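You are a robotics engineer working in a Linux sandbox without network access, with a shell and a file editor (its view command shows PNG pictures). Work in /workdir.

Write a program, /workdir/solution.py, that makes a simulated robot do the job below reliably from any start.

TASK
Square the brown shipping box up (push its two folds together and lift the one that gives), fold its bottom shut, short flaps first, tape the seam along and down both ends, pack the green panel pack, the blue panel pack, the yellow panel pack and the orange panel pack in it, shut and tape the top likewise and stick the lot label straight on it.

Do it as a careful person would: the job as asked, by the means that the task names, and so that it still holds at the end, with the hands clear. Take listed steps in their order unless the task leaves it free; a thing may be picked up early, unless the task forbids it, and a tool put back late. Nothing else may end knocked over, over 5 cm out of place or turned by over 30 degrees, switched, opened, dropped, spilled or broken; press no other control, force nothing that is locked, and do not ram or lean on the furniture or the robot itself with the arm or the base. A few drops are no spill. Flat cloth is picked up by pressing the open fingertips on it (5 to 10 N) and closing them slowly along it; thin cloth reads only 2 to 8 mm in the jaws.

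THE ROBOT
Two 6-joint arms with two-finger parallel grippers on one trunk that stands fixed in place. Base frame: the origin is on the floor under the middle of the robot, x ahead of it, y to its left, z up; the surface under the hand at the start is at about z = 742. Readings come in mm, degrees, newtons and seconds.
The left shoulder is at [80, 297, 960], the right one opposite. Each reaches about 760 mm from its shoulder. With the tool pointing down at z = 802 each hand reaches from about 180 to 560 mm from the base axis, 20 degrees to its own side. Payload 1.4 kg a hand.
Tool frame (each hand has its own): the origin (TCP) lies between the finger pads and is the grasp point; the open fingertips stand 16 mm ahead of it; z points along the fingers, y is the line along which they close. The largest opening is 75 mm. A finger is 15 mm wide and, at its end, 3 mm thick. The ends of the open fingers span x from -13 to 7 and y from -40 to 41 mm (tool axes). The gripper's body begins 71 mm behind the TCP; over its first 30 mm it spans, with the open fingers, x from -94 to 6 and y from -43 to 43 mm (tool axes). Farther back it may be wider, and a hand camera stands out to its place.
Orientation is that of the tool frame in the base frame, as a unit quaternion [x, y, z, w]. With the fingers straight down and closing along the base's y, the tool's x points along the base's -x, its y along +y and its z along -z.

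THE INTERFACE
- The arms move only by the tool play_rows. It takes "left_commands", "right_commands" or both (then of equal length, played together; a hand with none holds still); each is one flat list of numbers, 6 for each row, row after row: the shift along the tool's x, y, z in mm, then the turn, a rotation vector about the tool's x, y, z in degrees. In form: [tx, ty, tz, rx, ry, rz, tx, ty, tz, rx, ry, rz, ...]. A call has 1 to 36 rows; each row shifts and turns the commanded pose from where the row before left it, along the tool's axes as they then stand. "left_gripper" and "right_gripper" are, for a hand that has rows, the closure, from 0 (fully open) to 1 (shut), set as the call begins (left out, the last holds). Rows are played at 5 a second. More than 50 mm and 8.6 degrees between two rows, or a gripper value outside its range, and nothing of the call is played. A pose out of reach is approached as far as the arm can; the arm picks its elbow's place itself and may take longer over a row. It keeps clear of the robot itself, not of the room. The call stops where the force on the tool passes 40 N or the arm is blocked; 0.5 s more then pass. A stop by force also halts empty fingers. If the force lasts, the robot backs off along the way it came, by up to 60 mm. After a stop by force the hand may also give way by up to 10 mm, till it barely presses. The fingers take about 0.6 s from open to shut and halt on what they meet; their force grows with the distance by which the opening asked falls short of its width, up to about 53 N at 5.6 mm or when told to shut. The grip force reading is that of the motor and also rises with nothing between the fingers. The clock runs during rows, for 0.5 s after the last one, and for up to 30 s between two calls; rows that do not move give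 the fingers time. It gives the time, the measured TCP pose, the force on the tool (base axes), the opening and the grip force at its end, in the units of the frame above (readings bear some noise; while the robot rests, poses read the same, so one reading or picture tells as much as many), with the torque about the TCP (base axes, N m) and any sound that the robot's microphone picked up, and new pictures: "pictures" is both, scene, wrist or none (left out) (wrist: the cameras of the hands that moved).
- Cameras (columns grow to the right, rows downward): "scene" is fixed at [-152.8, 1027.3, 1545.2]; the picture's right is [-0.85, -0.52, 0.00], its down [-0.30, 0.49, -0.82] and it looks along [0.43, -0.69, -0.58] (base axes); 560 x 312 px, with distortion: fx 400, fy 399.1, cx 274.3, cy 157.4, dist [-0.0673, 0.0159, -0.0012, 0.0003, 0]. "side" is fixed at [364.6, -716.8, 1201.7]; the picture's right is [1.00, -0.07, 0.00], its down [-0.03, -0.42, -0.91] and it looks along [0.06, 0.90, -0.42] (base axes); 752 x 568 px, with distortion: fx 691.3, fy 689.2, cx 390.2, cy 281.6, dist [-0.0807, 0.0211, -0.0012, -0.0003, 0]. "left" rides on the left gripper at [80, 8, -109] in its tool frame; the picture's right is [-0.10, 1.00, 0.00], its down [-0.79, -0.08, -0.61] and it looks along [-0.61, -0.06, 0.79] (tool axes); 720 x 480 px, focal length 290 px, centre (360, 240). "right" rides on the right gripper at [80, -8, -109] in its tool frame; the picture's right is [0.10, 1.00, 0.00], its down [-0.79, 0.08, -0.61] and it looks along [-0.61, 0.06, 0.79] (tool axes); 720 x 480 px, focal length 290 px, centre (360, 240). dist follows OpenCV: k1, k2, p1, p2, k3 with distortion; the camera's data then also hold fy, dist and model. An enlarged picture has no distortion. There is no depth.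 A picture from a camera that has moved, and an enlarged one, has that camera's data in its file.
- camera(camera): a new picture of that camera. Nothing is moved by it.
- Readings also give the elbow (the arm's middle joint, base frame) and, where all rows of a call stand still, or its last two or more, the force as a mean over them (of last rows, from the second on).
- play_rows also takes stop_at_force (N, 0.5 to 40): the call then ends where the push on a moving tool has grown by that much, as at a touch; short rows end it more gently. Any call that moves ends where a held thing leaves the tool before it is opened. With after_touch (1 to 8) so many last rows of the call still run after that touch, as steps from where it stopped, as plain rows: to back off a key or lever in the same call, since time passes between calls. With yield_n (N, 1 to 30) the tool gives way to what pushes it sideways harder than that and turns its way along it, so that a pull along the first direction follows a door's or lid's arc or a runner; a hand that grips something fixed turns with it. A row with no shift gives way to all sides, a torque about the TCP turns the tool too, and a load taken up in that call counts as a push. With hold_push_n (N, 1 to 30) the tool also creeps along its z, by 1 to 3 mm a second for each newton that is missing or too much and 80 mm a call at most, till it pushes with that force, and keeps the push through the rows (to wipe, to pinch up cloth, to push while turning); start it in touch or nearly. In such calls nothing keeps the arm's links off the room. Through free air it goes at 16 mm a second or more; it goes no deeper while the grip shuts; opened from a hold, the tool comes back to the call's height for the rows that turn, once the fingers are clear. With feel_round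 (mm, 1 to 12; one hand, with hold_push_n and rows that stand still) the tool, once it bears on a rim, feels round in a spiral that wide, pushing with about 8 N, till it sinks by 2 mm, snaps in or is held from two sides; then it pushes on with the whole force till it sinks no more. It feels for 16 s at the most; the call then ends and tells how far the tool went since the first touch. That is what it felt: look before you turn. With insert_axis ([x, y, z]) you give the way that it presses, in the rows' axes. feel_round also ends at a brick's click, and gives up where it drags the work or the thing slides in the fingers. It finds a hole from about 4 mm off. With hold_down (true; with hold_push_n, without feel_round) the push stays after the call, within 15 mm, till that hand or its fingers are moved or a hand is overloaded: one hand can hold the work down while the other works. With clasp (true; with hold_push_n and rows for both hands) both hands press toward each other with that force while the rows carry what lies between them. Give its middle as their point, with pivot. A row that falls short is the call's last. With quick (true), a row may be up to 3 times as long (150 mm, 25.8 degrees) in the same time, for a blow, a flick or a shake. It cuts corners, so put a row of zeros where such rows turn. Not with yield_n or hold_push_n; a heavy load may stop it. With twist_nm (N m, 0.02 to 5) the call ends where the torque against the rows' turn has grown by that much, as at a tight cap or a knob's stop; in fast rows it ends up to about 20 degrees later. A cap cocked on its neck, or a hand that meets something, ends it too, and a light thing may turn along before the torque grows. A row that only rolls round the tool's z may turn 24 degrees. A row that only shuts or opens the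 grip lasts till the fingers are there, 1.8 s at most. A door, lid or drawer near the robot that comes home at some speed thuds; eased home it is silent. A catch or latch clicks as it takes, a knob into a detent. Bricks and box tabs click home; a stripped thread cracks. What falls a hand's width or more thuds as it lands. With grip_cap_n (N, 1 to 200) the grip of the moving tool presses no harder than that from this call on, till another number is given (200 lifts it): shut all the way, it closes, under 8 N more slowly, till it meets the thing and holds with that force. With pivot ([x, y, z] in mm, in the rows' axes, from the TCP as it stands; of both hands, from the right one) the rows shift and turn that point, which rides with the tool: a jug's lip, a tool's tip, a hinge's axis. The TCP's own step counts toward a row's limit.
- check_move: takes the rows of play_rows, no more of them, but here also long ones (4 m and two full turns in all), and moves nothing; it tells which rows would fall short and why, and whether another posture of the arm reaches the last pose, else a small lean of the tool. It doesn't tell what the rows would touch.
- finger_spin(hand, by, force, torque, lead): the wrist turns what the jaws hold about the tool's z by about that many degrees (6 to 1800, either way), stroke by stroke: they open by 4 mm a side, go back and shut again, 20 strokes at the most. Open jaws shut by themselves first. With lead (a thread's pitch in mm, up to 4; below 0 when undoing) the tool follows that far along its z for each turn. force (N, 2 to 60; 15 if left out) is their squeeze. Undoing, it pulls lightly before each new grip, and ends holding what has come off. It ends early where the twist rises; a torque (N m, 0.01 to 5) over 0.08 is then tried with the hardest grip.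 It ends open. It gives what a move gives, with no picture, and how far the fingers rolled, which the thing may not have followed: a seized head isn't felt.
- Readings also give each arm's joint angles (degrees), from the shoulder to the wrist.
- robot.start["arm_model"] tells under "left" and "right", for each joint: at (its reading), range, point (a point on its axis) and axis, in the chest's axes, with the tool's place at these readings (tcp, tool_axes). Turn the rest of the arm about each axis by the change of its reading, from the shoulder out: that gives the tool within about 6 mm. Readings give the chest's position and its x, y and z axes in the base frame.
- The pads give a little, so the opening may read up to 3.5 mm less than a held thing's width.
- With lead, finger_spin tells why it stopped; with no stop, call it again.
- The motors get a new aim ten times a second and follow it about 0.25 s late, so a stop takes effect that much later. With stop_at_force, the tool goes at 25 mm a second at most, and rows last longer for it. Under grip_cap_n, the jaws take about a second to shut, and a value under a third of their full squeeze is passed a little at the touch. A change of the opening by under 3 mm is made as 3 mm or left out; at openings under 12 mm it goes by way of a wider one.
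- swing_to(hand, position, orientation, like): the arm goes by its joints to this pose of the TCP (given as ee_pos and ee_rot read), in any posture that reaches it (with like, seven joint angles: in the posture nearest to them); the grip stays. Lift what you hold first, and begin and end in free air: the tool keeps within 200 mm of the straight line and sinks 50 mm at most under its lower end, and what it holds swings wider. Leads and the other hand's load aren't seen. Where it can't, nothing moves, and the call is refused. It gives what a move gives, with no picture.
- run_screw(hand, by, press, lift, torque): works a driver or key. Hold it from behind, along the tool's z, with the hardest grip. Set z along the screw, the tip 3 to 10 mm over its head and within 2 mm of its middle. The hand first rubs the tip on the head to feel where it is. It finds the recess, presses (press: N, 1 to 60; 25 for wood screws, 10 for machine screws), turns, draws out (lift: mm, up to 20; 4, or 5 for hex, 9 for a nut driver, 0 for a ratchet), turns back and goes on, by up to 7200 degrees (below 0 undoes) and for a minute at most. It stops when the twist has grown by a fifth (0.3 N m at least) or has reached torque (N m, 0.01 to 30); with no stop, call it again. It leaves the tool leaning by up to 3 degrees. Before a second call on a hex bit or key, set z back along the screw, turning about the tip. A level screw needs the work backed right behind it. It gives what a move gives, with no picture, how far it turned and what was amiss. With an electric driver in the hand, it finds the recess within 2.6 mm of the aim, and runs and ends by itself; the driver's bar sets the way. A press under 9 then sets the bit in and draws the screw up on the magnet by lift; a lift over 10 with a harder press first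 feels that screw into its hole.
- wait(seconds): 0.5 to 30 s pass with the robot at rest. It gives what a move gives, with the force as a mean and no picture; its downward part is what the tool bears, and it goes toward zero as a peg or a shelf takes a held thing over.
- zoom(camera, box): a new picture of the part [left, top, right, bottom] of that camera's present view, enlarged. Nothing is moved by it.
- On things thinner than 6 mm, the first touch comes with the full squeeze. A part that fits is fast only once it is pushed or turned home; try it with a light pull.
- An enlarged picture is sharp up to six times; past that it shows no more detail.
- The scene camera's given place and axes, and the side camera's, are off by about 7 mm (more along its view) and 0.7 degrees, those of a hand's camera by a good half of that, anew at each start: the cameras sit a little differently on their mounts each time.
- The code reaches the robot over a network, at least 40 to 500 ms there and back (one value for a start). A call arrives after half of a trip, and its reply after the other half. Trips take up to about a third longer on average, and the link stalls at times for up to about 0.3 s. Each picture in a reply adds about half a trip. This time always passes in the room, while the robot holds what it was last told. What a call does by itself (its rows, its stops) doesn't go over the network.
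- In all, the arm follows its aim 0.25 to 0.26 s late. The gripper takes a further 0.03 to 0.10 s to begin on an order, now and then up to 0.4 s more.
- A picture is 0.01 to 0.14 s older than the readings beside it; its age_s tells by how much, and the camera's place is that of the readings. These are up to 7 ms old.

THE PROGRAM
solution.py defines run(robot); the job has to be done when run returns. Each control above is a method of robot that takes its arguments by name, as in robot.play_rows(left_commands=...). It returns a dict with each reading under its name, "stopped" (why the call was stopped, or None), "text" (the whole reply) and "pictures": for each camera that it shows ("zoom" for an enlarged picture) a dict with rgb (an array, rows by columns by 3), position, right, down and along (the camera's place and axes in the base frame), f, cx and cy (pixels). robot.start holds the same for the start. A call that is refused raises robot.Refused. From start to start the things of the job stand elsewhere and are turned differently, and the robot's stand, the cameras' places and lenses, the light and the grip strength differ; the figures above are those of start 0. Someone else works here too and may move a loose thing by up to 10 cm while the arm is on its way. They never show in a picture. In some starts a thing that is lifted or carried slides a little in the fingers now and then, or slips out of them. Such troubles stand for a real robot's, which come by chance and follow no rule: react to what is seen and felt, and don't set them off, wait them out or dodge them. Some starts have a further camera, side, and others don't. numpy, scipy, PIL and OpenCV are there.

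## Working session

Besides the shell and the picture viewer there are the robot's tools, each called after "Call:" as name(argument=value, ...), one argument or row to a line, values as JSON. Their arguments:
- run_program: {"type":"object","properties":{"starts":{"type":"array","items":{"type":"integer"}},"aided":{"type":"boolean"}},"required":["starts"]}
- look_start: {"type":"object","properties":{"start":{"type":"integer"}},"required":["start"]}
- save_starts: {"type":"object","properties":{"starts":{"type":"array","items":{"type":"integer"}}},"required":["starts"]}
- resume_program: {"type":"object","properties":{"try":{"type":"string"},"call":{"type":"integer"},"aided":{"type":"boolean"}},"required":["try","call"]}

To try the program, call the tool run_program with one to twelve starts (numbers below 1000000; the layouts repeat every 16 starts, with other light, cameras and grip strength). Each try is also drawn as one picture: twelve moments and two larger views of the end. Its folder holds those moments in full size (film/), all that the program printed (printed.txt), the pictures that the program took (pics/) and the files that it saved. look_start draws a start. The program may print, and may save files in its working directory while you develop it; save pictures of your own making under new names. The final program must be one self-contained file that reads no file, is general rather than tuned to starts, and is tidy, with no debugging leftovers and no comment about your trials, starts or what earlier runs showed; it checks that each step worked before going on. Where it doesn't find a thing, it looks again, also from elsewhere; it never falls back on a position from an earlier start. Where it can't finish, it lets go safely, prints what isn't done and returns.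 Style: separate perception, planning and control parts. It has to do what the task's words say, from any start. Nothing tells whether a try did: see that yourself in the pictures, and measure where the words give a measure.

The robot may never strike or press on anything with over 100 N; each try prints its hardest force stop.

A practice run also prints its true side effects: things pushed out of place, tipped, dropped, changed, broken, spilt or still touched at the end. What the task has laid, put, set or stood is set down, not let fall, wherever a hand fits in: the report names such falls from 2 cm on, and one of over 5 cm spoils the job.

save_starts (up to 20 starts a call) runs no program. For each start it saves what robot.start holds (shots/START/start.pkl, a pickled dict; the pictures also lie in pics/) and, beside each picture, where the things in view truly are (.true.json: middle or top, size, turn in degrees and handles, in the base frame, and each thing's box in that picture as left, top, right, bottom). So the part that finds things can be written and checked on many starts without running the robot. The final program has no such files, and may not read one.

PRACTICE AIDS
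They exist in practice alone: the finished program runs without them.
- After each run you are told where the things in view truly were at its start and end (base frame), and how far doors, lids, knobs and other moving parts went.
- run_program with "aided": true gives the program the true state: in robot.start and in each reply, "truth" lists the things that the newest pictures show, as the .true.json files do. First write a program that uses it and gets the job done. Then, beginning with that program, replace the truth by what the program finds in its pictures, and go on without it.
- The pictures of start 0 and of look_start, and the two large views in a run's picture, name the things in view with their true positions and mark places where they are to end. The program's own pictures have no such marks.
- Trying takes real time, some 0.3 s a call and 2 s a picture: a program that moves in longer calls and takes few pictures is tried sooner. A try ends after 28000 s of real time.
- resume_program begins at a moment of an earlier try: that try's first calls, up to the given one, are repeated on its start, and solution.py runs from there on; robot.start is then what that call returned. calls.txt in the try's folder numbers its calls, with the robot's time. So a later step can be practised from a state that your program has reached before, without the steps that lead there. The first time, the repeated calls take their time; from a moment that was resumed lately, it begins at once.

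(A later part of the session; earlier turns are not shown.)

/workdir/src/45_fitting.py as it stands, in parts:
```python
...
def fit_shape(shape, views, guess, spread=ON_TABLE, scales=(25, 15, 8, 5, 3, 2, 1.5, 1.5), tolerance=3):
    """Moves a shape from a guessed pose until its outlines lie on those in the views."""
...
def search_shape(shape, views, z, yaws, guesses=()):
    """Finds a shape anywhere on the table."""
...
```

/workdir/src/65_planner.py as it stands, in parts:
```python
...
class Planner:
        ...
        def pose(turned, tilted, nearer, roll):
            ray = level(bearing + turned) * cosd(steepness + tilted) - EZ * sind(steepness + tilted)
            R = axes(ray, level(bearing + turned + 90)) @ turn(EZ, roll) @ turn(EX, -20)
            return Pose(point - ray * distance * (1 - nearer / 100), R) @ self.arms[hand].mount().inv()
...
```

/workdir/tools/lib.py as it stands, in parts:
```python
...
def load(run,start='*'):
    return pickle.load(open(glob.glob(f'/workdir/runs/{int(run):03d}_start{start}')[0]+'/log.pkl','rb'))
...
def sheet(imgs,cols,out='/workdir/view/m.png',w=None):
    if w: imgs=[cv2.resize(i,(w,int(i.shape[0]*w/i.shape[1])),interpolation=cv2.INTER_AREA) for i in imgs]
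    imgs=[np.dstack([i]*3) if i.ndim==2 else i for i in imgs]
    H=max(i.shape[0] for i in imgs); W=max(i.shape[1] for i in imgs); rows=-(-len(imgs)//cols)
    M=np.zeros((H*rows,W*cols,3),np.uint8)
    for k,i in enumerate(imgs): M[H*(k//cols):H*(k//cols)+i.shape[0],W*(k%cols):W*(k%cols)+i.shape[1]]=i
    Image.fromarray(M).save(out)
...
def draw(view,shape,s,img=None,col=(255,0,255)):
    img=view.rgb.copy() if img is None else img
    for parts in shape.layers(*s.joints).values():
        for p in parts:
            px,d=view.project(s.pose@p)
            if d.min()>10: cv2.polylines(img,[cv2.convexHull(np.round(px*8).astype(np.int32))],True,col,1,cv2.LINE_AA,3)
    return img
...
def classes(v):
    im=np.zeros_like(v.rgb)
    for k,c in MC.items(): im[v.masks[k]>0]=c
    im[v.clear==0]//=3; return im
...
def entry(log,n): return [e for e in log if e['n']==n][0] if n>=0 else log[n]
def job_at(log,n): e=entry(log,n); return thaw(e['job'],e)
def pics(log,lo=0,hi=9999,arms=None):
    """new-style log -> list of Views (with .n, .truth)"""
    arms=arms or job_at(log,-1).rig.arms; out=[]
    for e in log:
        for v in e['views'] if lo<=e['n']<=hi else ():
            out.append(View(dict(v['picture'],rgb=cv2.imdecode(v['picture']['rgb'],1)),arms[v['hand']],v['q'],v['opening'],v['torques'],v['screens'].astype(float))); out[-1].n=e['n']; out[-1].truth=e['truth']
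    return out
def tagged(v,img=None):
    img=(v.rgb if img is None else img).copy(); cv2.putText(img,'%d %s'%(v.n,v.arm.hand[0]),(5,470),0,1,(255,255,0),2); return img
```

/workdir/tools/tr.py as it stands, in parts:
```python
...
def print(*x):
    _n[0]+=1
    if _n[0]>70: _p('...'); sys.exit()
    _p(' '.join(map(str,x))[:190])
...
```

View /workdir/runs/110_start203/film/11_1946s.png

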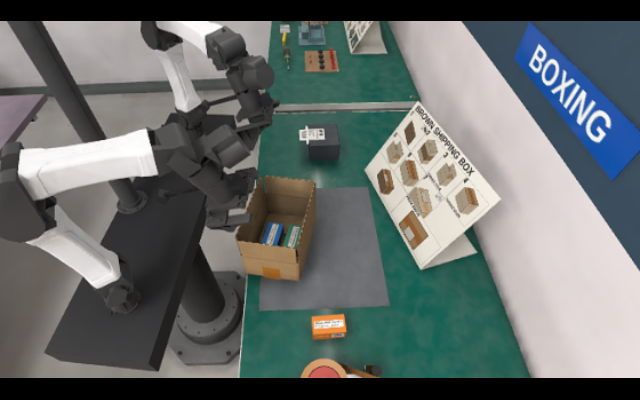

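```bash
cd /workdir && cat src/65_planner.py src/60_clearance.py
```

```text
# ======================================================================================
# Planning: choosing places, grips and attitudes
# ======================================================================================

AMPLE = 20.0        # a rating, in mm to spare, that needs no bettering
GUN_LIFT = 145.0
PACK_OPENING, GUN_OPENING = 58.0, 60.0
HANDLING = {'tape gun': (GUN_OPENING, 200), **dict.fromkeys(PACK_COLOURS, (PACK_OPENING, 12))}     # opening and grip force


class Motion:
    """One hand's waypoints, with its opening and what it holds."""

    def __init__(self, hand, steps, opening=0, load=None):
        self.hand, self.steps, self.opening, self.load = hand, [as_step(step) for step in steps], opening, load


def best(options, rating, enough=AMPLE):
    """The first option that rates well enough, else the best, and its rating; `rating(option, floor)` may give up at the floor."""
    choice, top = None, -np.inf
    for option in options:
        score = rating(option, top)
        if score > top:
            choice, top = option, score
        if top >= enough:
            break
    return choice, top


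def need(choice, score, what, least=-3):
    if score < least:
        raise Setback('there is no room or reach to ' + what)
    return choice


def moved_much(before, after, distance=10, angle=6):
    return (before.gap(after) > vec(distance, angle)).any()


def facing_robot(x, y):
    """The box's pose at a place, turned so that both hands can clasp its ends."""
    return flat_pose((x, y, MAT_Z), -90 + y / 7)


def footprint(pose, size, centre=(0, 0, 0)):
    """Low spheres that cover a rectangle on the table."""
    xs, ys = (np.linspace(-1, 1, int(length / 28) + 1) * (length / 2 - 16) for length in size[:2])
    return np.array([(*(pose @ (centre[0] + x, centre[1] + y, 0))[:2], TABLE_Z + 30, 24) for x in xs for y in ys])


class Planner:
    """Chooses among the ways to do a piece of work by their reach and clearance."""

    def __init__(self, arms, scene):
        self.arms, self.scene = arms, scene
        self.missed = []        # the tool poses of grips that have failed

    def space(self, *without, spheres=None):
        return Space(self.scene.blocks(*without), spheres)

    def spheres(self, motion, step):
        arm = self.arms[motion.hand]
        return Body(arm, motion.opening, motion.load and motion.load.spheres).spheres(arm.angles_for(step.pose)[0])

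    def swept(self, motions):
        return np.vstack([self.spheres(motion, step) for motion in motions for step in motion.steps])

    def rate(self, motion, floor=-np.inf, space=None, touched=None):
        """What a motion has to spare in reach and clearance; near the fingertips it may come close to what it touches."""
        score = AMPLE
        for step in motion.steps:
            score = min(score, 3 * self.arms[motion.hand].angles_for(step.pose, step.forces(motion.load))[1])
            if score <= floor:
                return score
        for step, surface in zip(motion.steps, touched or itertools.repeat(None)) if space else ():
            spheres = self.spheres(motion, step)
            gaps = space.arm_gaps(spheres)
            if surface:
                from_tip = np.linalg.norm(spheres[:, :3] - step.pose @ step.at, axis=1)
                gaps = np.minimum(gaps, surface.gaps(spheres) + np.maximum(0, 25 - .3 * from_tip))
            score = min(score, gaps.min())
            if score <= floor:
                break
        return score

    def choose(self, motions, space, touched=None):
        return best(motions, partial(self.rate, space=space, touched=touched))

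    def over_table(self, *without):
        """The obstacles for a hand that works right down at the table top."""
        return Space(self.scene.blocks(*without)[1:])

    def in_the_way(self, spheres):
        low = spheres[spheres[:, 2] - spheres[:, 3] < GUN_Z + 45]
        return [name for name in MOVABLE
                if name in self.scene and self.scene[name].pose and Space(self.scene[name].blocks()).gaps(low).min() < 5]

    # ---- looking

    def viewpoint(self, hand, point, bearing, space, distance=340, steepness=48):
        """A tool pose whose camera sees a point in the free part of its picture, looking about along this bearing."""
        def pose(turned, tilted, nearer, roll):
            ray = level(bearing + turned) * cosd(steepness + tilted) - EZ * sind(steepness + tilted)
            R = axes(ray, level(bearing + turned + 90)) @ turn(EZ, roll) @ turn(EX, -20)
            return Pose(point - ray * distance * (1 - nearer / 100), R) @ self.arms[hand].mount().inv()
        changes = sorted(itertools.product((0, 20, -20, 40, -40, 65, -65), (0, -10, 10, -20), (0, 15), (0, 30, -30, 60, -60)),
                         key=lambda change: np.abs(change) @ (1, 2, 1.5, .6))
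        motion = need(*self.choose((Motion(hand, [pose(*change)], WIDEST) for change in changes), space), 'look at the work', 5)
        return motion.steps[0].pose

    # ---- the box

    def roll(self, tube, spot, hand, space, first=0):
        pitches = sorted(range(94, 131, 3), key=lambda pitch: abs(pitch - 113))
        return self.choose((Motion(hand, rolling_path(tube, spot, hand, pitch)[first:], CLASP_OPENING) for pitch in pitches), space)

    def flip(self, box, spot, hand, space):
        options = itertools.product((130, 150, 110), (180, 160, 200, 140), (118, 105, 131, 144, 157, 92))
        return self.choose((Motion(hand, flipping_path(box, spot, hand, *option)) for option in options), space)

    def shove(self, box, spot, hand, space):
        options = itertools.product((180, 150, 210), (92, 270, 110, 250))
        return self.choose((Motion(hand, shoving_path(box, spot, hand, *option)) for option in options), space)

    def align(self, tube, goal, hand, space):
        return self.choose((Motion(hand, aligning_path(tube, goal, hand, pitch), WIDEST) for pitch in (140, 125, 155, 170)), space)

    def spin(self, box, goal, hand, space, ends=False):
        way = np.sign(wrap(goal.yaw - box.yaw))
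        stations = [box.blend(at_height(goal, box.p[2]), part) for part in (0, 0, 0, .25, .5, .75, 1, 1, 1)]
        presses = [(0, 22), (0, 0)] + [(1, 0)] * 5 + [(0, 0), (0, 22)]
        normal = unit(wall_push(stations[4], hand, way, ends, DOWN, 1).push)
        motions = (Motion(hand, [wall_push(at, hand, way, ends, R, *press) for at, press in zip(stations, presses)])
                   for R in attitudes(normal, (45, 30, 10), (0, 25, -25, 45, -45)))
        return self.choose(motions, space, [Space(standing_box(box.p[2], 90, 90).blocks(at)) for at in stations])

    def both(self, way, start, goal, *without, **options):
        """Both hands' motions in moving the box, and their joint rating."""
        motions, scores = zip(*(way(start, goal, hand, self.space('box', *without), **options) for hand in HANDS))
        return list(motions), min(scores)

    def work_at(self, spot):
        """The main motions of all the work on the standing box at this spot."""
        motions = self.both(self.flip, spot, spot, *MOVABLE)[0] + self.both(self.roll, spot, spot, *MOVABLE, first=8)[0]
        for rim in (UPTURNED_RIM, UPRIGHT_RIM):
            box, turned = at_height(spot, rim), flat_pose(at_height(spot, rim).p, TAPING_YAW)
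            motions += [Motion(hand, [short_flap(box, hand, -30, 55), short_flap(box, hand, 160, 45, 4.5), long_flap(box, hand, -10, 0, 95),
                                      long_flap(box, hand, -10), long_flap(box, hand, 20, 9), long_flap(box, hand, 90, 7)]) for hand in HANDS]
            steps = [stroke[-1] for stroke in taping_strokes(turned, WORK_GRIP).values()]
            motions.append(Motion('right', steps, 22, Load(self.scene['tape gun'], WORK_GRIP)))
        load = Load(pack('blue'), Pose((-4, 0, -4), DOWN))
        slots = [(x, y, MAT_Z + 7 + 40 * layer) for x, y, layer in PACK_SLOTS]
        return motions + [self.packing(box, HANDS[k // 2], load, slot)[0] for k, slot in enumerate(slots)]

    def work_spot(self):
        """Where the box is to stand for all the work on it, and the room that this work takes, as spheres."""
        space, plans = self.space('box', *MOVABLE), []
        for x, y in itertools.product((395, 380, 410, 425), (-20, 0, -40, 20, -55)):
            spot = facing_robot(x, y)
            motions = self.work_at(spot)
            room = np.vstack([self.swept(motions), (x, y, TABLE_Z + 30, np.hypot(HALF_LENGTH, HALF_WIDTH) + 15)])
            score = min(self.scene.inset([spot.p]) - 80, *(self.rate(motion, space=space) for motion in motions))
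            plans.append((score - 1.5 * len(self.in_the_way(room)), spot, room))
        score, spot, room = max(plans, key=lambda plan: plan[0])
        return need(spot, score, 'work on the box', -15), room

    def squaring(self, flat, goal, shift, spot, floor=-np.inf):
        """The rating of squaring the box up after drawing it to a goal, and the room that this takes."""
        tube, strokes = goal @ Pose(EX * shift), squaring_strokes(goal, shift)
        motions = [Motion(hand, path[::-8], HOOK_OPENING * (hand == 'right')) for stroke in strokes.values() for hand, path in stroke.items()]
        motions += [Motion(hand, [fold_pinch(goal, 2, 0, 12)[hand], fold_pinch(goal, 30, 16)[hand]]) for hand in HANDS]
        motions += [Motion(hand, dragging_path(flat, goal, hand)[3:6:2]) for hand in HANDS if goal is not flat]
        space = self.over_table('box', *MOVABLE)
        lying = footprint(goal, *sleeve().bulk[0])
        score = min(self.scene.inset(lying) + 25, AMPLE if goal is flat else space.gaps(lying).min() + 15)
        for motion in motions:
            score = min(score, self.rate(motion, floor, space)) if score > floor else score
        if score <= floor:
            return score, None
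        rolls, rolling = self.both(self.roll, tube, spot, *MOVABLE)
        room = [self.swept(motions + rolls), footprint(tube, *sleeve(90).bulk[0])]
        if goal is not flat:
            passed = np.vstack([footprint(flat.blend(goal, part), *sleeve().bulk[0]) for part in (.35, .7, 1)])
            room.append(passed[Space(sleeve().blocks(flat.moved(EZ * 22))).gaps(passed) > -20])
        return min(score, rolling), np.vstack(room)

    def squaring_plan(self, flat, spot, may_drag):
        """Where to draw the flat box, how far to shift it as it opens, and the room needed."""
        options = [(flat, shift) for shift in (0, 30, 60, 90, 120)]
        for x, y, shift in itertools.product((400, 420, 440, 460), range(30, -151, -30), (0, 50, 100)) if may_drag else ():
            options.append((facing_robot(x, y) @ Pose(-EX * shift), shift))

        def cost(goal, shift):
            return abs(shift) / 60 + (0 if goal is flat else 3 + flat.gap(goal)[0] / 60)

        def rating(option, floor):
            score, room = self.squaring(flat, *option, spot, floor + cost(*option)) if 12 - cost(*option) > floor else (floor, None)
            return floor if room is None else min(score, 12) - cost(*option) - 3 * len(self.in_the_way(room))
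        (goal, shift), _ = best(sorted(options, key=lambda option: cost(*option)), rating)
        return goal, shift, self.squaring(flat, goal, shift, spot)[1]

    def rolling_start(self, tube, spot):
        """Where to shove the lying sleeve so that it can be stood up from there."""
        def rating(goal, floor):
            lying = footprint(goal, *sleeve(90).bulk[0])
            score = min(self.both(self.roll, goal, spot, *MOVABLE)[1], self.over_table('box', *MOVABLE).gaps(lying).min() + 15, 10)
            cost = tube.gap(goal)[0] / 25
            return min(score, self.both(self.align, tube, goal, *MOVABLE)[1]) - cost if score - cost > floor else floor
        return best((facing_robot(x, y) for x in (425, 400, 450) for y in range(30, -121, -30)), rating)[0]

    def steadying(self, box, load):
        """Where the left fingertips hold the box down beside the seam while the gun passes."""
        strokes = taping_strokes(box, load.grip)
        passing = Motion('right', strokes['over'][-1:] + strokes['along'][:-1] + strokes['down'][1::5] + strokes['down'][2:3] + strokes['cut'][-1:], 22, load)
        spots = [box @ (x, 58, 1.5) for x in (-40, 0, 40)]
        motions = (Motion('left', [touch(spot - R[:, 2] * 22, -EZ, R, 0, 8), touch(spot, -EZ, R), touch(spot, -EZ, R, 18)])
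                   for spot in spots for R in attitudes(-box.R[:, 1]) + attitudes(box.R[:, 0]))
        top = Space(standing_box(box.p[2], 90, 90).blocks(box))
        return self.choose(motions, self.space('box', spheres=self.swept([passing])), [top] * 3)

    # ---- loose things

    def gripping(self, thing, pose, hand, grip, floor=-np.inf):
        """The rating of a grip on a thing that lies at this pose."""
        tool, lift = pose @ grip, GUN_LIFT if grip is WORK_GRIP else 55 * (grip.p[2] < 55)
        return self.rate(Motion(hand, [tool, withdrawn(tool, lift)], HANDLING[thing.name][0]), floor, self.over_table(thing.name))

    def opening(self, hand, thing, tool):
        """How wide there is room to open the fingers round a thing."""
        space, least = self.over_table(thing.name), HANDLING[thing.name][0]
        return best((least + 14, least + 7, least), lambda mm, _: space.gaps(placed_spheres(tool, hand_spheres(mm))).min(), 6)[0]

    def hover(self, hand, tool, heights):
        """A pose above this one, at the first of these heights that is well in reach."""
        return best((withdrawn(tool, height) for height in heights), lambda pose, _: self.rate(Motion(hand, [pose])))[0]

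    def carry_grip(self, gun, *places):
        """The most upright grip that takes the gun from where it lies to these places, and its rating."""
        def rating(grip, floor):
            ratings = [self.gripping(gun, pose, 'right', squared(grip), floor) for pose in places]
            return min(self.gripping(gun, gun.pose, 'right', grip, floor), 10 if grip.R[1, 2] == 0 else -3, *ratings)
        return best(gun_grips(gun), rating, 10)

    def pack_grip(self, thing, hand, tilts):
        """The best grip on a lying pack, among those that have not failed where it lies, and its rating."""
        grips = [grip for grip in pack_grips(thing, hand, tilts)
                 if not upended(thing) and all(moved_much(thing.pose @ grip, tool) for tool in self.missed)]
        rating = partial(self.gripping, thing, thing.pose, hand)
        grip, _ = best(grips, lambda grip, _: rating(grip) - 12 * np.linalg.norm(grip.R[:2, 2]))
        return grip, rating(grip) if grip else -np.inf

    def freeing(self, thing, hand):
        """A place near a hemmed-in or upended pack where it can be gripped, and the fingertips' motion that pushes it there."""
        space = self.over_table(thing.name)

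        def nudge(way, distance):
            goal = thing.pose @ Pose(way * distance)
            motions = (Motion(hand, nudging_path(thing, way, distance, R)) for R in attitudes(goal.R @ way, (5, 30), (0, 20, -20, 35, -35)))
            return goal, *self.choose(motions, space, [Space(thing.blocks(at)) for at in [thing.pose] * 2 + [goal] * 3])

        def rating(option, floor):
            way = [thing.pose @ Pose(np.multiply(*option) * part) for part in (.3, .65, 1)]
            passed = np.vstack([placed_spheres(pose, thing.spheres) for pose in way])
            score = min(self.scene.inset(passed) - 10, space.gaps(passed).min() + 10)
            grips = pack_grips(thing, hand, ANY_TILT) if score > floor else ()
            score = min(score, best(grips, partial(self.gripping, thing, way[-1], hand), 5)[1])
            return min(score, nudge(*option)[2] + 4) if score > floor else score
        options = ((way, distance) for distance in ((80,) if upended(thing) else (30, 60, 90, 130)) for way in (EY, -EY, EX, -EX))
        return nudge(*need(*best(options, rating, 5), 'push the %s clear' % title(thing.name), -5))[:2]

    def packing(self, box, hand, load, slot):
        for apex in (215, 320, 600):
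            motion, score = self.choose((Motion(hand, packing_path(box, hand, load, slot, tilt, apex), 46, load) for tilt in (15, 22, 30, 38)), None)
            if score > 3:
                break
        return motion, score

    def parking(self, thing, hand, grips, room, bearings):
        """The nearest place outside the room where a thing can lie, turned from the arm's line by one of these bearings."""
        for other in (self.scene[name] for name in MOVABLE if name in self.scene and name != thing.name):
            if other.pose:
                room = np.vstack([room, placed_spheres(other.pose, np.column_stack([cuboid((24, 56, 0)), [30] * 8]))])
        room = room[room[:, 2] - room[:, 3] < GUN_Z + 50]
        space, poses = Space(self.scene.blocks(thing.name)[1:], room), []
        for x, y, bearing in itertools.product(range(180, 620, 20), range(140, 760, 20), bearings):
            place = vec(x, y * SIDE[hand], thing.z)
            poses.append(flat_pose(place, heading(outward(hand, place)) + bearing))

        def rating(pose, floor):
            spheres = placed_spheres(pose, thing.spheres)
            score = self.scene.inset(spheres) - 10
            score = min(score, space.gaps(spheres).min()) if score > floor else score
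            for grip in grips:
                score = min(score, self.gripping(thing, pose, hand, grip, floor)) if score > floor else score
            return score
        poses.sort(key=lambda pose: vec(1, .5) @ thing.source.gap(pose))
        return need(*best(poses, rating), 'put the %s aside' % title(thing.name), 0)

    # ---- the label

    def label_place(self, box, grip):
        """Where on the box's top, lengthwise beside the seam, and at what pitch the left hand can lay the label."""
        top, others = Space(self.scene['box'].blocks()), self.space('box')

        def rating(option, floor):
            over, *_, laid = label_lowering(*option)
            ways = [laid @ flat_pose((0, 0, 0), yaw) @ grip for yaw in (-6, 6)] + [over @ grip] + label_leaving(laid @ grip)[1:]
            return self.rate(Motion('left', ways), floor, others, [top] * 3)
        return best(itertools.product([box @ flat_pose((0, y, 3), yaw) for y in (37, -37) for yaw in (-90, 90)], (24, 30, 36, 42)), rating, 11)

    def label_pinch(self, label, box):
        """The bearing, the way round and the tilt with which the left hand pinches the label's free end."""
        space, feeder = self.space('lot label'), Space(label.blocks()[:1])

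        def rating(option, floor):
            path = peeling_path(label.pose, label_grip(*option))
            score = self.rate(Motion('left', path, LABEL_OPENING), floor, space, [feeder] * len(path))
            return min(score, self.label_place(box, label_grip(*option[:2]))[1]) if score > floor else score
        options = itertools.product((0, 15, -15, 30, -30, 45, -45), (-1, 1), (18, 24, 30, 36))
        return best(sorted(options, key=lambda option: abs(option[0]) + 8 * option[1] + 2 * option[2]), rating, 11)

    def dabbing(self, place, left_arm):
        """The right hand's attitude for pressing the label on while the left hand still holds it."""
        top, space = Space(self.scene['box'].blocks()), self.space('box', spheres=left_arm)
        return best(attitudes(-place.R[:, 1], (20, 35, 50)), lambda R, floor: self.rate(Motion('right', label_dab(place, R, 25)[:3]), floor, space, [top] * 3))


# ======================================================================================
# Planning: clearance and free routes
# ======================================================================================

HAND_PART, UPPER_ARM_PART = slice(-18), slice(-7, None)       # of an arm's spheres


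@lru_cache(maxsize=64)
def hand_spheres(opening):
    """The hand as spheres (x, y, z, radius) in the tool frame."""
    layers = ((12, (-9, 3), 4), (2, (-19, -8, 2), 5), (-12, (-31, -15, 0), 7), (-28, (-45, -24, -3), 9),
              (-44, (-60, -42, -23, -5), 11), (-58, (-76, -53, -30, -7), 13))
    fingers = [(x, side * (opening / 2 + .9 * r), z, r) for side in (-1, 1) for z, xs, r in layers for x in xs]
    body = [(x, y, -86, 19) for x in (-78, -55, -33, -10) for y in (-27, 0, 27)] + [(-44, 0, z, 34) for z in (-118, -142, -166)]
    camera = [(x, 0, -114, 10) for x in (10, 26, 42, 58)] + [(82, 0, -112, 22)]
    return np.array(fingers + body + camera, float)


class Body:
    """An arm with its hand, and with what that holds, as spheres."""

    def __init__(self, arm, opening, load=None):
        self.arm = arm
        self.hand = hand_spheres(opening) if load is None else np.vstack([hand_spheres(opening), load])
        self.radii = np.r_[self.hand[:, 3], [36] * 4, [33] * 7, 56, [45] * 6]

    def centres(self, q):
        tool, points, directions = self.arm.chain(q + self.arm.errors[:6])
        wrist = tool @ (-HAND_OFFSET, 0, -HAND_LENGTH)
        forearm = turn(directions[2], np.degrees(np.arctan2(60, 245))) @ (points[3] - points[2]) * 245 / FOREARM
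        return self.arm.errors[6:9] + np.vstack([
            tool @ self.hand[:, :3], wrist + np.outer((50, 72), unit(points[4] - wrist)),
            points[3] + np.outer((-10, 10), directions[3]), points[3] - np.outer(np.linspace(.12, 1, 7), forearm),
            points[1] + np.outer(np.linspace(0, 1, 7), points[2] - points[1])])

    def spheres(self, q):
        return np.column_stack([self.centres(q), self.radii])


def distances(spheres, others):
    return (cdist(spheres[:, :3], others[:, :3]) - others[:, 3]).min(1) - spheres[:, 3]


def apart(spheres, others):
    return distances(spheres, others).min()


class Space:
    """What a moving arm has to keep clear of: blocks, and spheres of the other arm."""

    def __init__(self, blocks, spheres=None):
        self.R, self.half = np.array([b.pose.R for b in blocks]), np.array([b.half for b in blocks])[:, None]
        self.origin = np.array([b.pose.p @ b.pose.R for b in blocks])[:, None]
        self.spheres = spheres

    def gaps(self, spheres):
        """Each sphere's distance to the nearest obstacle."""
        out = np.abs(spheres[:, :3] @ self.R - self.origin) - self.half
        gaps = (np.linalg.norm(np.maximum(out, 0), axis=2) + np.minimum(out.max(2), 0)).min(0) - spheres[:, 3]
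        return gaps if self.spheres is None else np.minimum(gaps, distances(spheres, self.spheres))

    def arm_gaps(self, spheres):
        """The same for an arm's spheres, whose hand also has to keep off its own upper arm."""
        gaps = self.gaps(spheres)
        gaps[HAND_PART] = np.minimum(gaps[HAND_PART], distances(spheres[HAND_PART], spheres[UPPER_ARM_PART]))
        return gaps

    def clearance(self, body, q):
        return self.arm_gaps(body.spheres(q)).min()


def find_route(body, space, start, goal):
    """Joint angles to pass, in straight joint moves, so as to get from start to goal with as wide a berth as there is."""
    for margin, widening in ((22, .25), (15, .08), (8, 0)):
        route = search_route(body, space, start, goal, margin, widening)
        if route:
            return route
    raise Setback('there is no free way for the %s arm' % body.arm.hand)


def search_route(body, space, start, goal, margin, widening):
    """Grows routes from both ends, whose clearance widens with the distance from them up to a margin; None if they never meet."""
    ends = [(s[:, :3], space.arm_gaps(s) - 2) for s in (body.spheres(start), body.spheres(goal))]
    weights = vec(7, 7, 6, 4, 3, 2)       # rough mm per degree

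    def free(q):
        spheres = body.spheres(q)
        needs = [gaps + widening * np.linalg.norm(spheres[:, :3] - centres, axis=1) for centres, gaps in ends]
        return (space.arm_gaps(spheres) >= np.minimum(np.minimum(*needs), margin)).all()

    def passable(a, b):
        count = int(np.linalg.norm((b - a) * weights) / 14) + 1
        order = np.argsort(np.arange(count) * .618 % 1)[::-1]
        return all(free(a + (b - a) * (k + .5) / count) for k in order)

    def shortened(route):
        if len(route) < 3:
            return route
        skip = next(k for k in range(len(route) - 1, 0, -1) if k == 1 or passable(route[0], route[k]))
        return route[:1] + shortened(route[skip:])

    if passable(start, goal):
        return [goal]
    random = np.random.default_rng(0)
    trees = [[[start]], [[goal]]]
    for attempt in range(1500):
        grown, other = trees[attempt % 2], trees[1 - attempt % 2]
        spread = vec(15, 20, 20, 25, 25, 25) * random.uniform(.2, 1 + attempt / 200)
        aim = start + (goal - start) * random.random() + spread * random.normal(size=6)
        if attempt % 50 < 2:
            aim = body.arm.angles_for(body.arm.pose_at(grown[0][0]).moved(EZ * 90))[0]
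        aim = np.clip(aim, *(JOINT_RANGE + (4, -4)).T)
        branch = min(grown, key=lambda b: np.linalg.norm((b[-1] - aim) * weights))
        new = branch[-1] + (aim - branch[-1]) / max(1, np.linalg.norm((aim - branch[-1]) * weights) / random.uniform(40, 200))
        if not (free(new) and passable(branch[-1], new)):
            continue
        grown.append(branch + [new])
        for meeting in (other[0], min(other, key=lambda b: np.linalg.norm((b[-1] - new) * weights))):
            if passable(new, meeting[-1]):
                route = grown[-1] + meeting[::-1]
                return shortened(route[::-1] if attempt % 2 else route)[1:]
    return None
```

```bash
cd /workdir && cat src/25_things.py src/47_scene.py; cat > /tmp/a.py <<'E'
exec(open('tools/lib.py').read())
L=load(110,203)
for n in (245,250,255,270,276,286):
    j=job_at(L,n); g=j.scene['tape gun']
    print(n,g.pose and (g.pose.p,g.pose.yaw),[s for s in entry(L,n)['say']])
print(entry(L,286)['truth']['red tape gun'])
E
python3 /tmp/a.py
```

```text
# ======================================================================================
# The things of the job
# ======================================================================================

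# The flat or lying box has its frame on the mat under the middle of the lower long wall, the standing box in the
# middle of its upper rim; x runs along the long walls to the robot's right.
HALF_LENGTH, HALF_WIDTH, WALL, FLAP, BOARD = 113.0, 78.0, 101.0, 76.0, 3.5
LONG_WALL, SHORT_WALL, HALF_SLEEVE = 220.0, 150.0, WALL / 2 + FLAP
SHORT_HINGE, LONG_HINGE = 111.5, 76.5
UPRIGHT_RIM, UPTURNED_RIM = MAT_Z + WALL + 1, MAT_Z + WALL + FLAP
PACK_COLOURS = ('green', 'blue', 'yellow', 'orange')
MOVABLE = ('tape gun', *PACK_COLOURS)
PACK_SIZES = ((82, 46, 40), (82, 40, 46), (46, 40, 82))      # as it lies, fallen on its side, standing on end
LABEL_SIZE, LABEL_Z = (60, 90, 0), 815.0      # the label's y runs from its free end into the feeder
LABEL_PINCH = vec(0, -35, 0)
GUN_Z = 769.0       # the gun's frame lies in the middle of its handle, with x toward its nose
GUN_HUB, GUN_ROLLER = vec(130, 27, 0), vec(231, -32, 0)
CARD_LEAN, CARD_WIDTH, CARD_HEIGHT = 31.0, 440.0, 330.0


def title(name):
    return name + ' panel pack' * (name in PACK_COLOURS)


def cuboid(size, centre=(0, 0, 0)):
    return np.array(list(itertools.product((-.5, .5), repeat=3))) * size + centre


def disc(radius, centre):
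    return np.array([radius * level(a) for a in range(0, 360, 20)]) + centre


class Block:
    """A box-shaped obstacle."""

    def __init__(self, pose, size, centre=(0, 0, 0)):
        self.pose, self.half = pose @ Pose(centre), np.asarray(size, float) / 2

    def corners(self):
        return self.pose @ cuboid(2 * self.half)


class Shape:
    """How a thing looks: `layers(*joints)` gives its convex parts, as arrays of corners, for each colour."""

    def __init__(self, layers, joints=(), spreads=()):
        self.layers = layers if callable(layers) else partial(dict, layers)
        self.joints, self.spreads = np.array(joints, float), np.array(spreads, float)


def sleeve_layers(angle):
    wall = cuboid((LONG_WALL + BOARD * sind(angle), 2 * HALF_SLEEVE, BOARD), (0, 0, BOARD / 2))
    return {'card': [np.vstack([wall, wall + SHORT_WALL * vec(cosd(angle), 0, sind(angle)) + EZ * BOARD])]}


def box_layers(depth, shear, *flaps):
    """The standing box with this shear and these angles of its left, right, near and far flaps."""
    parts = [cuboid((LONG_WALL + BOARD, SHORT_WALL + 2 * BOARD, depth), (0, 0, -depth / 2))]
    for inward, angle in zip((EX, -EX, EY, -EY), flaps):
        width, hinge = (SHORT_WALL, -inward * LONG_WALL / 2 - EZ * 4) if inward[0] else (LONG_WALL, -inward * LONG_HINGE)
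        frame = Pose(hinge, axes(EZ * cosd(angle) + inward * sind(angle), np.cross(EZ, inward)))
        parts.append(frame @ cuboid((width - 6, BOARD, FLAP), (0, 0, FLAP / 2)))
    return {'card': [part + np.outer(part[:, 1], (sind(shear), cosd(shear) - 1, 0)) for part in parts]}


class Thing:
    """A loose thing: how it looks and lies, its bulk as blocks and as spheres in its own frame, and where it is."""

    def __init__(self, name, shape, z, yaws, bulk, spheres=None, weight=0, centre=(0, 0, 0), variants=()):
        self.name, self.shape, self.z, self.yaws, self.bulk = name, shape, z, yaws, bulk
        self.spheres, self.weight, self.centre, self.variants = spheres, weight, centre, variants
        self.size, self.pose, self.source, self.joints = vec(*bulk[0][0]), None, None, shape.joints

    def blocks(self, pose=None):
        return [Block(pose or self.pose, size, centre) for size, centre in self.bulk]


def placed_spheres(pose, spheres):
    return np.column_stack([pose @ spheres[:, :3], spheres[:, 3]])


def sleeve(angle=2.0, spread=40):
    """The box lying on a long wall, its end walls raised by this angle."""
    lean, height = SHORT_WALL * cosd(angle), SHORT_WALL * sind(angle) + 2 * BOARD
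    bulk = [((LONG_WALL + abs(lean) + 2 * BOARD, 2 * HALF_SLEEVE, height), (lean / 2, 0, height / 2))]
    return Thing('box', Shape(sleeve_layers, [angle], [spread]), MAT_Z, range(-135, -44, 5), bulk,
                 variants=[partial(sleeve, other) for other in (2, 30, 60, 90) if spread])


def standing_box(rim, short=0, long=0, spread=25, variants=None):
    """The box standing with its upper rim at this height and its upper flaps folded in by these angles."""
    depth, above = rim - MAT_Z, FLAP * cosd(min(short, long)) + 1
    shape = Shape(partial(box_layers, depth), [0, short, short, long, long], [3] + [spread] * 4)
    bulk = [((2 * HALF_LENGTH, 2 * HALF_WIDTH, depth + above), (0, 0, (above - depth) / 2))]
    return Thing('box', shape, rim, range(-160, 20, 6), bulk,
                 variants=variants or [partial(standing_box, rim, *flaps) for flaps in ((0, 0), (70, 48), (90, 90))])


def pack(colour, size=PACK_SIZES[0]):
    """A pack about the middle of its top; the green one stands out from the table by its label, or else by its lighter top."""
    length, width, height = size
    body, label = [cuboid(size, (0, 0, -height / 2))], [cuboid((73, 19, 0))]
    if size == PACK_SIZES[0]:
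        layers = {'label on green': label} if colour == 'green' else {colour: body, 'neutral': label}
    else:
        layers = {colour: [cuboid((length, width, 0))] if colour == 'green' else body}
    centres = np.vstack([cuboid(vec(*size) - 22), cuboid((0, width - 22, height - 22))[:4]]) - EZ * height / 2
    return Thing(colour, Shape(layers), TABLE_Z + height, range(0, 180, 10), [(size, (0, 0, -height / 2))],
                 np.column_stack([centres, [14] * 12]), .8, (0, 0, -height / 2),
                 [partial(pack, colour, other) for other in PACK_SIZES if other != size])


def tape_gun(plate_up=False):
    """The gun lying on its side plate, or overturned, when that plate hides part of its handle and hub."""
    handle = np.vstack([cuboid((126, 21, 22)), cuboid((119, 14, 30))]) + EX * 5.5
    hub, frame = disc(36, GUN_HUB + EZ * 24), Pose()
    if plate_up:
        handle[:, 0] = np.minimum(handle[:, 0], 42)
        hub, frame = hub[hub[:, 1] > 38] - EZ * 46, Pose(R=turn(EY, -3.5) @ turn(EX, 180))
    bulk = [((130, 24, 44), (5, 0, -7)), ((40, 56, 30), (55, 4, -14)), ((108, 108, 58), GUN_HUB), ((62, 70, 56), (214, -10, -1))]
    spheres = ([(x, 0, 0, 18) for x in (-45, -20, 5, 30, 55)] + [(x, y, z, 16) for x, y in ((200, -10), (232, -28)) for z in (-16, 0, 16)]
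               + [(*(GUN_HUB + 30 * level(a) + EZ * z), 24) for a in range(0, 360, 60) for z in (-8, 8)])
    return Thing('tape gun', Shape({'red under plate' if plate_up else 'red': [frame @ handle, frame @ hub]}), GUN_Z - 8 * plate_up, range(0, 360, 6),
                 [(size, frame @ centre) for size, centre in bulk], placed_spheres(frame, np.array(spheres, float)), 4.4,
                 frame @ (102, 15, -2), [partial(tape_gun, not plate_up)])


def overturned(gun):
    return gun.z < GUN_Z


def lot_label():
    """The label, with the feeder that it lies on as part of its bulk."""
    return Thing('lot label', Shape({'white': [cuboid(LABEL_SIZE)]}), LABEL_Z, range(-180, 0, 10),
                 [((122, 120, 75), (0, 38, -38)), ((60, 90, 2), (0, 0, 0))],
                 np.array([(x, y, -4, 17) for x in (-15, 15) for y in (-28, 0, 28)], float))


# ======================================================================================
# Perception: the table and what lies on it
# ======================================================================================

SURVEY_POSTURES = [[-15, -8, 103, 85, 90, -15], [-15, 10, 87, 70, 88, -10], [35, 16, 80, 82, 90, 22], [40, -6, 103, 84, 90, 40]]
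FURNITURE = [Block(Pose((500, 0, TABLE_Z - 100)), (1400, 2400, 200)), Block(Pose((0, 0, 826)), (338, 880, 82))]
NOT_YET_SEEN = [Block(Pose((615, 0, 885), turn(EY, CARD_LEAN)), (12, 1460, 340)), Block(Pose((500, 0, 790)), (700, 1400, 100))]


class Scene(dict):
    """The loose things by name, the table's outline and the fixed obstacles."""

    def __init__(self):
        super().__init__((thing.name, thing) for thing in (sleeve(spread=0), tape_gun(), lot_label(), *map(pack, PACK_COLOURS)))
        self.fixed, self.table = FURNITURE + NOT_YET_SEEN, None

    def put(self, thing, pose):
        self[thing.name], thing.pose = thing, pose
        return thing

    def blocks(self, *without):
        return self.fixed + [block for name, thing in self.items() if thing.pose and name not in without for block in thing.blocks()]

    def inset(self, points):
        """How far the outermost of these points lies inside the table's edge."""
        return min(cv2.pointPolygonTest(self.table, (float(x), float(y)), True) for x, y, *_ in points)

    def holds(self, sighting):
        """Whether a sighting lies on the table, which may go on unseen toward the robot."""
        return self.table is None or max(self.inset([sighting.pose.p + EX * ahead]) for ahead in (0, 150)) > -5


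def find_card(points):
    """The leaning instruction card, as the plane that most of the scene points above the table lie on."""
    points = points[(points[:, 2] > TABLE_Z + 20) & (points[:, 2] < TABLE_Z + 300) & (np.abs(points[:, 1]) < 600)]
    most, card = 0, None
    for yaw in range(-35, 36):
        R = turn(EZ, yaw) @ turn(EY, CARD_LEAN)
        depth, across, _ = (points @ R).T
        near = np.abs(depth - np.arange(-100, 500, 3)[:, None]) < 5
        on = near[near.sum(1).argmax()]
        if on.sum() > most:
            middle = R @ vec(depth[on].mean(), np.percentile(across[on], (2, 98)).mean(), 0)
            most, card = on.sum(), Pose(middle + R[:, 2] * (TABLE_Z - middle[2]) / R[2, 2], R)
    if most < 30:
        raise Failure('the instruction card is not found')
    return Block(card, (60, CARD_WIDTH + 30, CARD_HEIGHT), (28, 0, CARD_HEIGHT / 2))


def find_table(views):
    """The outline of the table top, as a convex polygon."""
    green = cv2.morphologyEx((Chart.votes(views, 'table', TABLE_Z) > .2).astype(np.uint8), cv2.MORPH_OPEN, np.ones((3, 3)))
    count, labels = cv2.connectedComponents(green)
    pieces = [Chart.points(0)[labels == k][:, :2] for k in range(1, count)]
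    pieces = [piece for piece in pieces if len(piece) > 100 and np.abs(piece[:, 1]).min() < 500]
    if not pieces:
        raise Failure('the table is not found')
    return cv2.convexHull(np.vstack(pieces).astype(np.float32))[:, 0]


def recognise(thing, views, scene):
    """Looks for a thing where it was, then round about, anywhere and in its other forms; gives it and its sighting, or None."""
    guesses, found = [], []
    if thing.pose:
        sighting = fit_shape(thing.shape, views, at_height(thing.pose, thing.z))
        if sighting.sound(.8):
            return thing, sighting
        guesses = [sighting.pose] + [thing.pose.moved(70 * level(bearing)) for bearing in range(0, 360, 60)]
        found = [(thing, sighting)]
    for form in [thing] + [variant() for variant in thing.variants]:
        found.append((form, search_shape(form.shape, views, form.z, form.yaws, guesses)))
        if found[-1][1].sound(.8) and scene.holds(found[-1][1]):
            break

    def trust(item):
        form, sighting = item
        before = thing.pose or sighting.pose
        turned = abs(wrap(sighting.pose.yaw - before.yaw, form.yaws.stop - form.yaws.start))
        return sighting.share - .04 * (form is not thing) - .1 * (before.gap(sighting.pose)[0] > 120) - .41 * (turned > 100)
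    found = [(form, sighting) for form, sighting in found
             if sighting.sound() and scene.holds(sighting) and (form is thing or sighting.length > 340)]
    return max((item for item in found if trust(item) > .6), key=trust, default=None)


def height_error(scene, views):
    """By how much the calibrated arms see the things on the table too high."""
    free = ON_TABLE + (0, 0, 5, 0, 0, 0)
    errors = [fit_shape(thing.shape, views, thing.pose, free).pose.p[2] - thing.z for thing in scene.values() if thing.pose]
    return float(np.median(errors or 0))


def long_flap_angles(box):
    """How far each hand's long flap is seen to be folded in; one that only leans a little has not been creased."""
    return {hand: angle * (angle > 25) for hand, angle in zip(('right', 'left'), box.joints[3:])}


TAPE_CONTRAST = .12


def patch_tint(view, centre, u, v):
    """The hue of a small rectangle with these half sides, or None where it is hidden or seen edge on."""
    points = centre + np.array([a * u + b * v for a in np.linspace(-1, 1, 9) for b in np.linspace(-1, 1, 9)])
    if view.sample(view.clear, points).min() > .9 and unit(view.pose.p - centre) @ unit(np.cross(u, v)) > .3:
        return np.array([np.median(view.sample(tint, points)) for tint in view.tints[:2]])


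def tape_contrasts(box, views):
    """How the hue along the tape's way, from one end wall to the other, differs from the card beside it; NaN where unseen."""
    stations = [((x, 0, 2), EX) for x in np.linspace(-96, 96, 9)] + [((end * HALF_LENGTH, 0, -28), -end * EZ) for end in (-1, 1)]
    contrasts = []
    for point, along in stations:
        rows = [[patch_tint(view, box @ (point + EY * y), box.R @ along * 9, box.R[:, 1] * 9) for y in (-12, 12, -44, 44)] for view in views]
        contrasts.append(max((np.linalg.norm(row[k] - row[k + 2]) for row in rows for k in (0, 1)
                              if row[k] is not None and row[k + 2] is not None), default=np.nan))
    return np.array(contrasts)


def shows_taped_top(views, box):
    """Whether there is tape all along the middle of this rim, as there cannot be on an open box."""
    strip = box @ np.array(list(itertools.product(range(-96, 97, 6), range(-12, 13, 6), [2])))
    return sum(view.sample((view.masks['orange'] - .7) * view.clear, strip).sum() for view in views) > 0


def moved_to(thing, views, scene):
    """The new place of a thing, if these views show that it has been shifted."""
    sighting = fit_shape(thing.shape, views, thing.pose)
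    if not sighting.sound(.7, 5):
        sighting = search_shape(thing.shape, views, thing.z, thing.yaws)
    shifted = sighting.sound(.8) and scene.holds(sighting) and 18 < thing.pose.gap(sighting.pose)[0] < 130
    return at_height(sighting.pose, thing.z) if shifted else None


def seen_grip(thing, grip, view):
    """The grip in which a hand's own view shows what it held in this grip; None if that is askew, or if the gun droops."""
    nearest = {colour: [max((grip.inv() @ part for part in parts), key=lambda part: part[:, 0].mean())]
               for colour, parts in thing.shape.layers().items()}
    is_pack = thing.name in PACK_COLOURS
    sighting = fit_shape(Shape(nearest), [view], view.tool, vec(12, 1, 4 if is_pack else 10, 0, 0, 0))
    shift = view.tool.inv() @ sighting.pose
    return grip @ shift.inv() if (sighting.share > .35 if is_pack else sighting.share > .7 and shift.p[2] < 5) else None


def shows_pack(views, colour, box, top):
    """Whether a pack's colour shows inside the open box, where the pack would have its top at this height."""
    points = at_height(box, top) @ np.array(list(itertools.product(range(-104, 105, 4), range(-68, 69, 4), [0])))
    shade = {'green': 'table', 'orange': 'deep orange'}.get(colour, colour)
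    return any(view.sample(view.masks[shade] * view.clear, points).sum() * 16 > 800 for view in views)


def label_twist(label, views, expected):
    """How a pinched label is shifted and turned in its plane from this pose; None if it is not seen there."""
    pinch = Pose(LABEL_PINCH)
    sighting = max((fit_shape(label.shape, views, expected @ pinch @ Pose(R=turn(EZ, twist) @ turn(EX, -4)) @ pinch.inv(), vec(8, 8, 4, 6, 4, 10))
                    for twist in (0, -10, 10)), key=lambda sighting: sighting.share)
    offset = expected.inv() @ sighting.pose
    return flat_pose(offset.p * (1, 1, 0), offset.yaw) if sighting.share > .55 else None


245 (array([ 463.7, -541.1,  769. ]), 45.34369250895216) []
250 (array([ 465.8, -543.1,  769. ]), 45.72968878118135) []
255 (array([ 465.8, -543.1,  769. ]), 45.72968878118135) ['STEP 5 turn the box upright', 'need look at the work 20.0']
270 (array([ 465.8, -543.1,  769. ]), 45.72968878118135) ['see box [374.  -33.  919.2] -93.0 [ 3.1 90.  90.  89.4 89.1] share 0.96 doubt 0.71', 'need turn the box over 19.97', 'need grip the yellow panel pack 20.0']
276 (array([ 420.8, -488.5,  769. ]), 14.270310591178083) ['see yellow [ 414.1 -271.4  781. ] 26.5 [] share 1.0 doubt 1.2']
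286 (array([ 420.8, -488.5,  769. ]), 14.270310591178083) ['need put the yellow panel pack aside 20.0']
{'name': 'red tape gun', 'centre': [520.0, -461.0, 769.0], 'size': [307.0, 125.0, 58.0], 'yaw': 46.0, 'tilt': 0, 'foot_top_z': [740.0, 798.0], 'handles': [[467.0, -540.0, 769.0]]}
```

```bash
cd /workdir && cat src/45_fitting.py; cat > /tmp/a.py <<'E'
exec(open('tools/lib.py').read())
L=load(110,203)
j=job_at(L,270); g=j.scene['tape gun']
vs=pics(L,271,276)
ims=[]
for v in vs:
    s=fit_shape(g.shape,[v],g.pose); print(v.n,s.pose.p,s.pose.yaw,s.share,s.doubt,s.length)
    s=search_shape(g.shape,[v],g.z,g.yaws); print('   ',s.pose.p,s.pose.yaw,s.share,s.doubt,s.length)
    ims+= [tagged(v,draw(v,g.shape,s)),classes(v)]
sheet(ims[:2],2)
E
python3 /tmp/a.py
```

```text
# ======================================================================================
# Perception: fitting shapes to coloured outlines
# ======================================================================================

ON_TABLE = vec(60, 60, 1.5, 0, 0, 30)       # how far a thing may have shifted and turned, in its own axes


class Sighting:
    """A fitted pose and joints, the share and length of the outline that agree with them, and their uncertainty."""

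    def __init__(self, pose, joints, share, length, doubt):
        self.pose, self.joints, self.share, self.length, self.doubt = pose, joints, share, length, doubt

    def sound(self, share=.6, doubt=3.0):
        return self.share >= share and self.doubt <= doubt and self.length > 100


def outline_samples(view, parts, known):
    """Points on the visible outline of a union of convex parts: their weights on the corners, and the mm that each stands for."""
    pixels, depths = view.project(np.vstack(parts))
    starts = np.cumsum([0] + [len(part) for part in parts])
    hulls = [start + cv2.convexHull(pixels[start:end].astype(np.float32), returnPoints=False)[:, 0]
             for start, end in zip(starts, starts[1:]) if depths[start:end].min() > 10]
    covered = np.zeros_like(known)
    weights, lengths = [np.zeros((0, len(pixels)))], []
    for hull in hulls:
        cv2.fillConvexPoly(covered, np.round(np.clip(pixels[hull], -9000, 9000)).astype(np.int32), 1)
        for i, j in zip(hull, np.roll(hull, 1)):
            length = np.linalg.norm(pixels[i] - pixels[j]) * np.sqrt(depths[i] * depths[j]) / view.f
            count = int(np.clip(length / 7, 1, 16))
            part = (np.arange(count) + .5) / count
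            weights.append(np.zeros((count, len(pixels))))
            weights[-1][:, i], weights[-1][:, j] = part, 1 - part
            lengths += [length / count] * count
    weights = np.vstack(weights)
    seen = view.sample(known * (1 - cv2.erode(covered, np.ones((5, 5)))), weights @ np.vstack(parts)) > .9
    return weights[seen], np.array(lengths)[seen]


def fit_shape(shape, views, guess, spread=ON_TABLE, scales=(25, 15, 8, 5, 3, 2, 1.5, 1.5), tolerance=3):
    """Moves a shape from a guessed pose until its outlines lie on those in the views."""
    spreads = np.r_[spread, shape.spreads]
    basis = np.diag(spreads)[spreads > 0]

    def placed(state):
        change = state @ basis
        pose, joints = guess @ Pose(change[:3], from_rotvec(change[3:6])), shape.joints + change[6:]
        return pose, joints, {colour: [pose @ part for part in parts] for colour, parts in shape.layers(*joints).items()}

    state, probe = np.zeros(len(basis)), np.diag(.4 / spreads[spreads > 0])
    for scale in scales:
        variants = [placed(state + change)[2] for change in np.vstack([0 * state, probe])]
        misses, lengths = [], []
        for colour, parts in variants[0].items():
            corners = np.array([np.vstack(variant[colour]) for variant in variants])
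            for view in views:
                distance, known = view.outline(colour)
                weights, length = outline_samples(view, parts, known)
                misses.append(view.sample(distance, weights @ corners) * view.project(weights @ corners[0])[1] / view.f)
                lengths.append(length)
        misses, lengths = np.hstack(misses), np.concatenate(lengths)
        slopes = (misses[1:] - misses[0]) / np.diag(probe)[:, None]
        weighted = slopes * lengths / 30 / (1 + (misses[0] / scale) ** 2) ** 2 / (scale / 1.5) ** 2
        covariance = np.linalg.inv(weighted @ slopes.T + np.eye(len(state)))
        state = state - covariance @ (weighted @ misses[0] + state)
    agreeing = lengths @ (np.abs(misses[0]) < tolerance)
    doubt = np.sqrt(np.diag(basis.T @ covariance @ basis)[:6].max())
    return Sighting(*placed(state)[:2], agreeing / max(lengths.sum(), 1), agreeing, doubt)


class Chart:
    """A top view of the table's reachable part, as a grid of cells."""

    CELL, ORIGIN, CELLS = 4.0, vec(80, -900), (200, 450)

    @classmethod
    def points(cls, z):
        cells = np.moveaxis(np.indices(cls.CELLS), 0, -1)
        return np.dstack([cls.ORIGIN + cls.CELL * cells, np.full(cls.CELLS, z)])

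    @classmethod
    def votes(cls, views, colour, z):
        """For each cell at this height, from -1 to 1, how far the views agree that it has this colour."""
        points = cls.points(z)
        total, count = 0, .3
        for view in views:
            known = view.known(colour)
            total += view.sample(known * (2 * view.masks[colour].astype(np.float32) - 1), points)
            count += view.sample(known, points)
        return total / count


def likely_poses(shape, views, z, yaws, count=9):
    """The places on the table where a shape's top view matches the colours best."""
    layers = shape.layers(*shape.joints)
    reach = int(max(np.linalg.norm(np.vstack(parts)[:, :2], axis=1).max() for parts in layers.values()) / Chart.CELL) + 5
    scores = np.zeros((len(yaws),) + Chart.CELLS, np.float32)
    for weight, (colour, parts) in zip((1, .6), layers.items()):
        low, high = np.percentile(parts[0][:, 2], (0, 100)) + z
        votes = np.min([Chart.votes(views, colour, height) for height in ((low, high) if high - low > 90 else (high,))], axis=0)
        for score, yaw in zip(scores, yaws):
            inside = np.zeros((2 * reach + 1,) * 2, np.float32)
            for part in parts:
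                cells = (flat_pose((0, 0, 0), yaw) @ part)[:, 1::-1] / Chart.CELL + reach
                cv2.fillConvexPoly(inside, cv2.convexHull(np.round(cells).astype(np.int32)), 1)
            rim = cv2.dilate(inside, np.ones((7, 7))) - inside
            score += weight * cv2.filter2D(votes, -1, inside / inside.sum() - rim / rim.sum(), borderType=cv2.BORDER_CONSTANT)
    poses = []
    for _ in range(count):
        k, i, j = np.unravel_index(scores.argmax(), scores.shape)
        poses.append(flat_pose((*(Chart.ORIGIN + Chart.CELL * vec(i, j)), z), yaws[k]))
        scores[:, max(i - 6, 0):i + 7, max(j - 6, 0):j + 7] = -9
    return poses


def best_sighting(sightings):
    return max(sightings, key=lambda s: s.share * min(1, 3 / s.doubt) * s.length ** .2)


def search_shape(shape, views, z, yaws, guesses=()):
    """Finds a shape anywhere on the table."""
    sightings = []
    for pose in [at_height(guess, z) for guess in guesses] + likely_poses(shape, views, z, yaws):
        sightings.append(fit_shape(shape, views, pose))
        sighting = best_sighting(sightings)
        if len(sightings) >= len(guesses) + 3 and sighting.sound(.75):
            break
    return best_sighting([sighting, fit_shape(shape, views, sighting.pose)])


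272 [ 467.8 -541.8  769.4] 45.590074115967724 1.0 10.304336725975052 180.1620173637362
    [ 420.4 -488.1  769.2] 14.126501360300216 0.84079332857515 2.5611441572765004 223.0011818179546
275 [ 470.2 -543.6  769.4] 47.13839250049379 1.0 9.458552911414898 179.65412407263943
    [ 420.3 -488.   768.9] 14.210073601065009 0.8409736104267945 2.399447337941072 222.52029959074244
```

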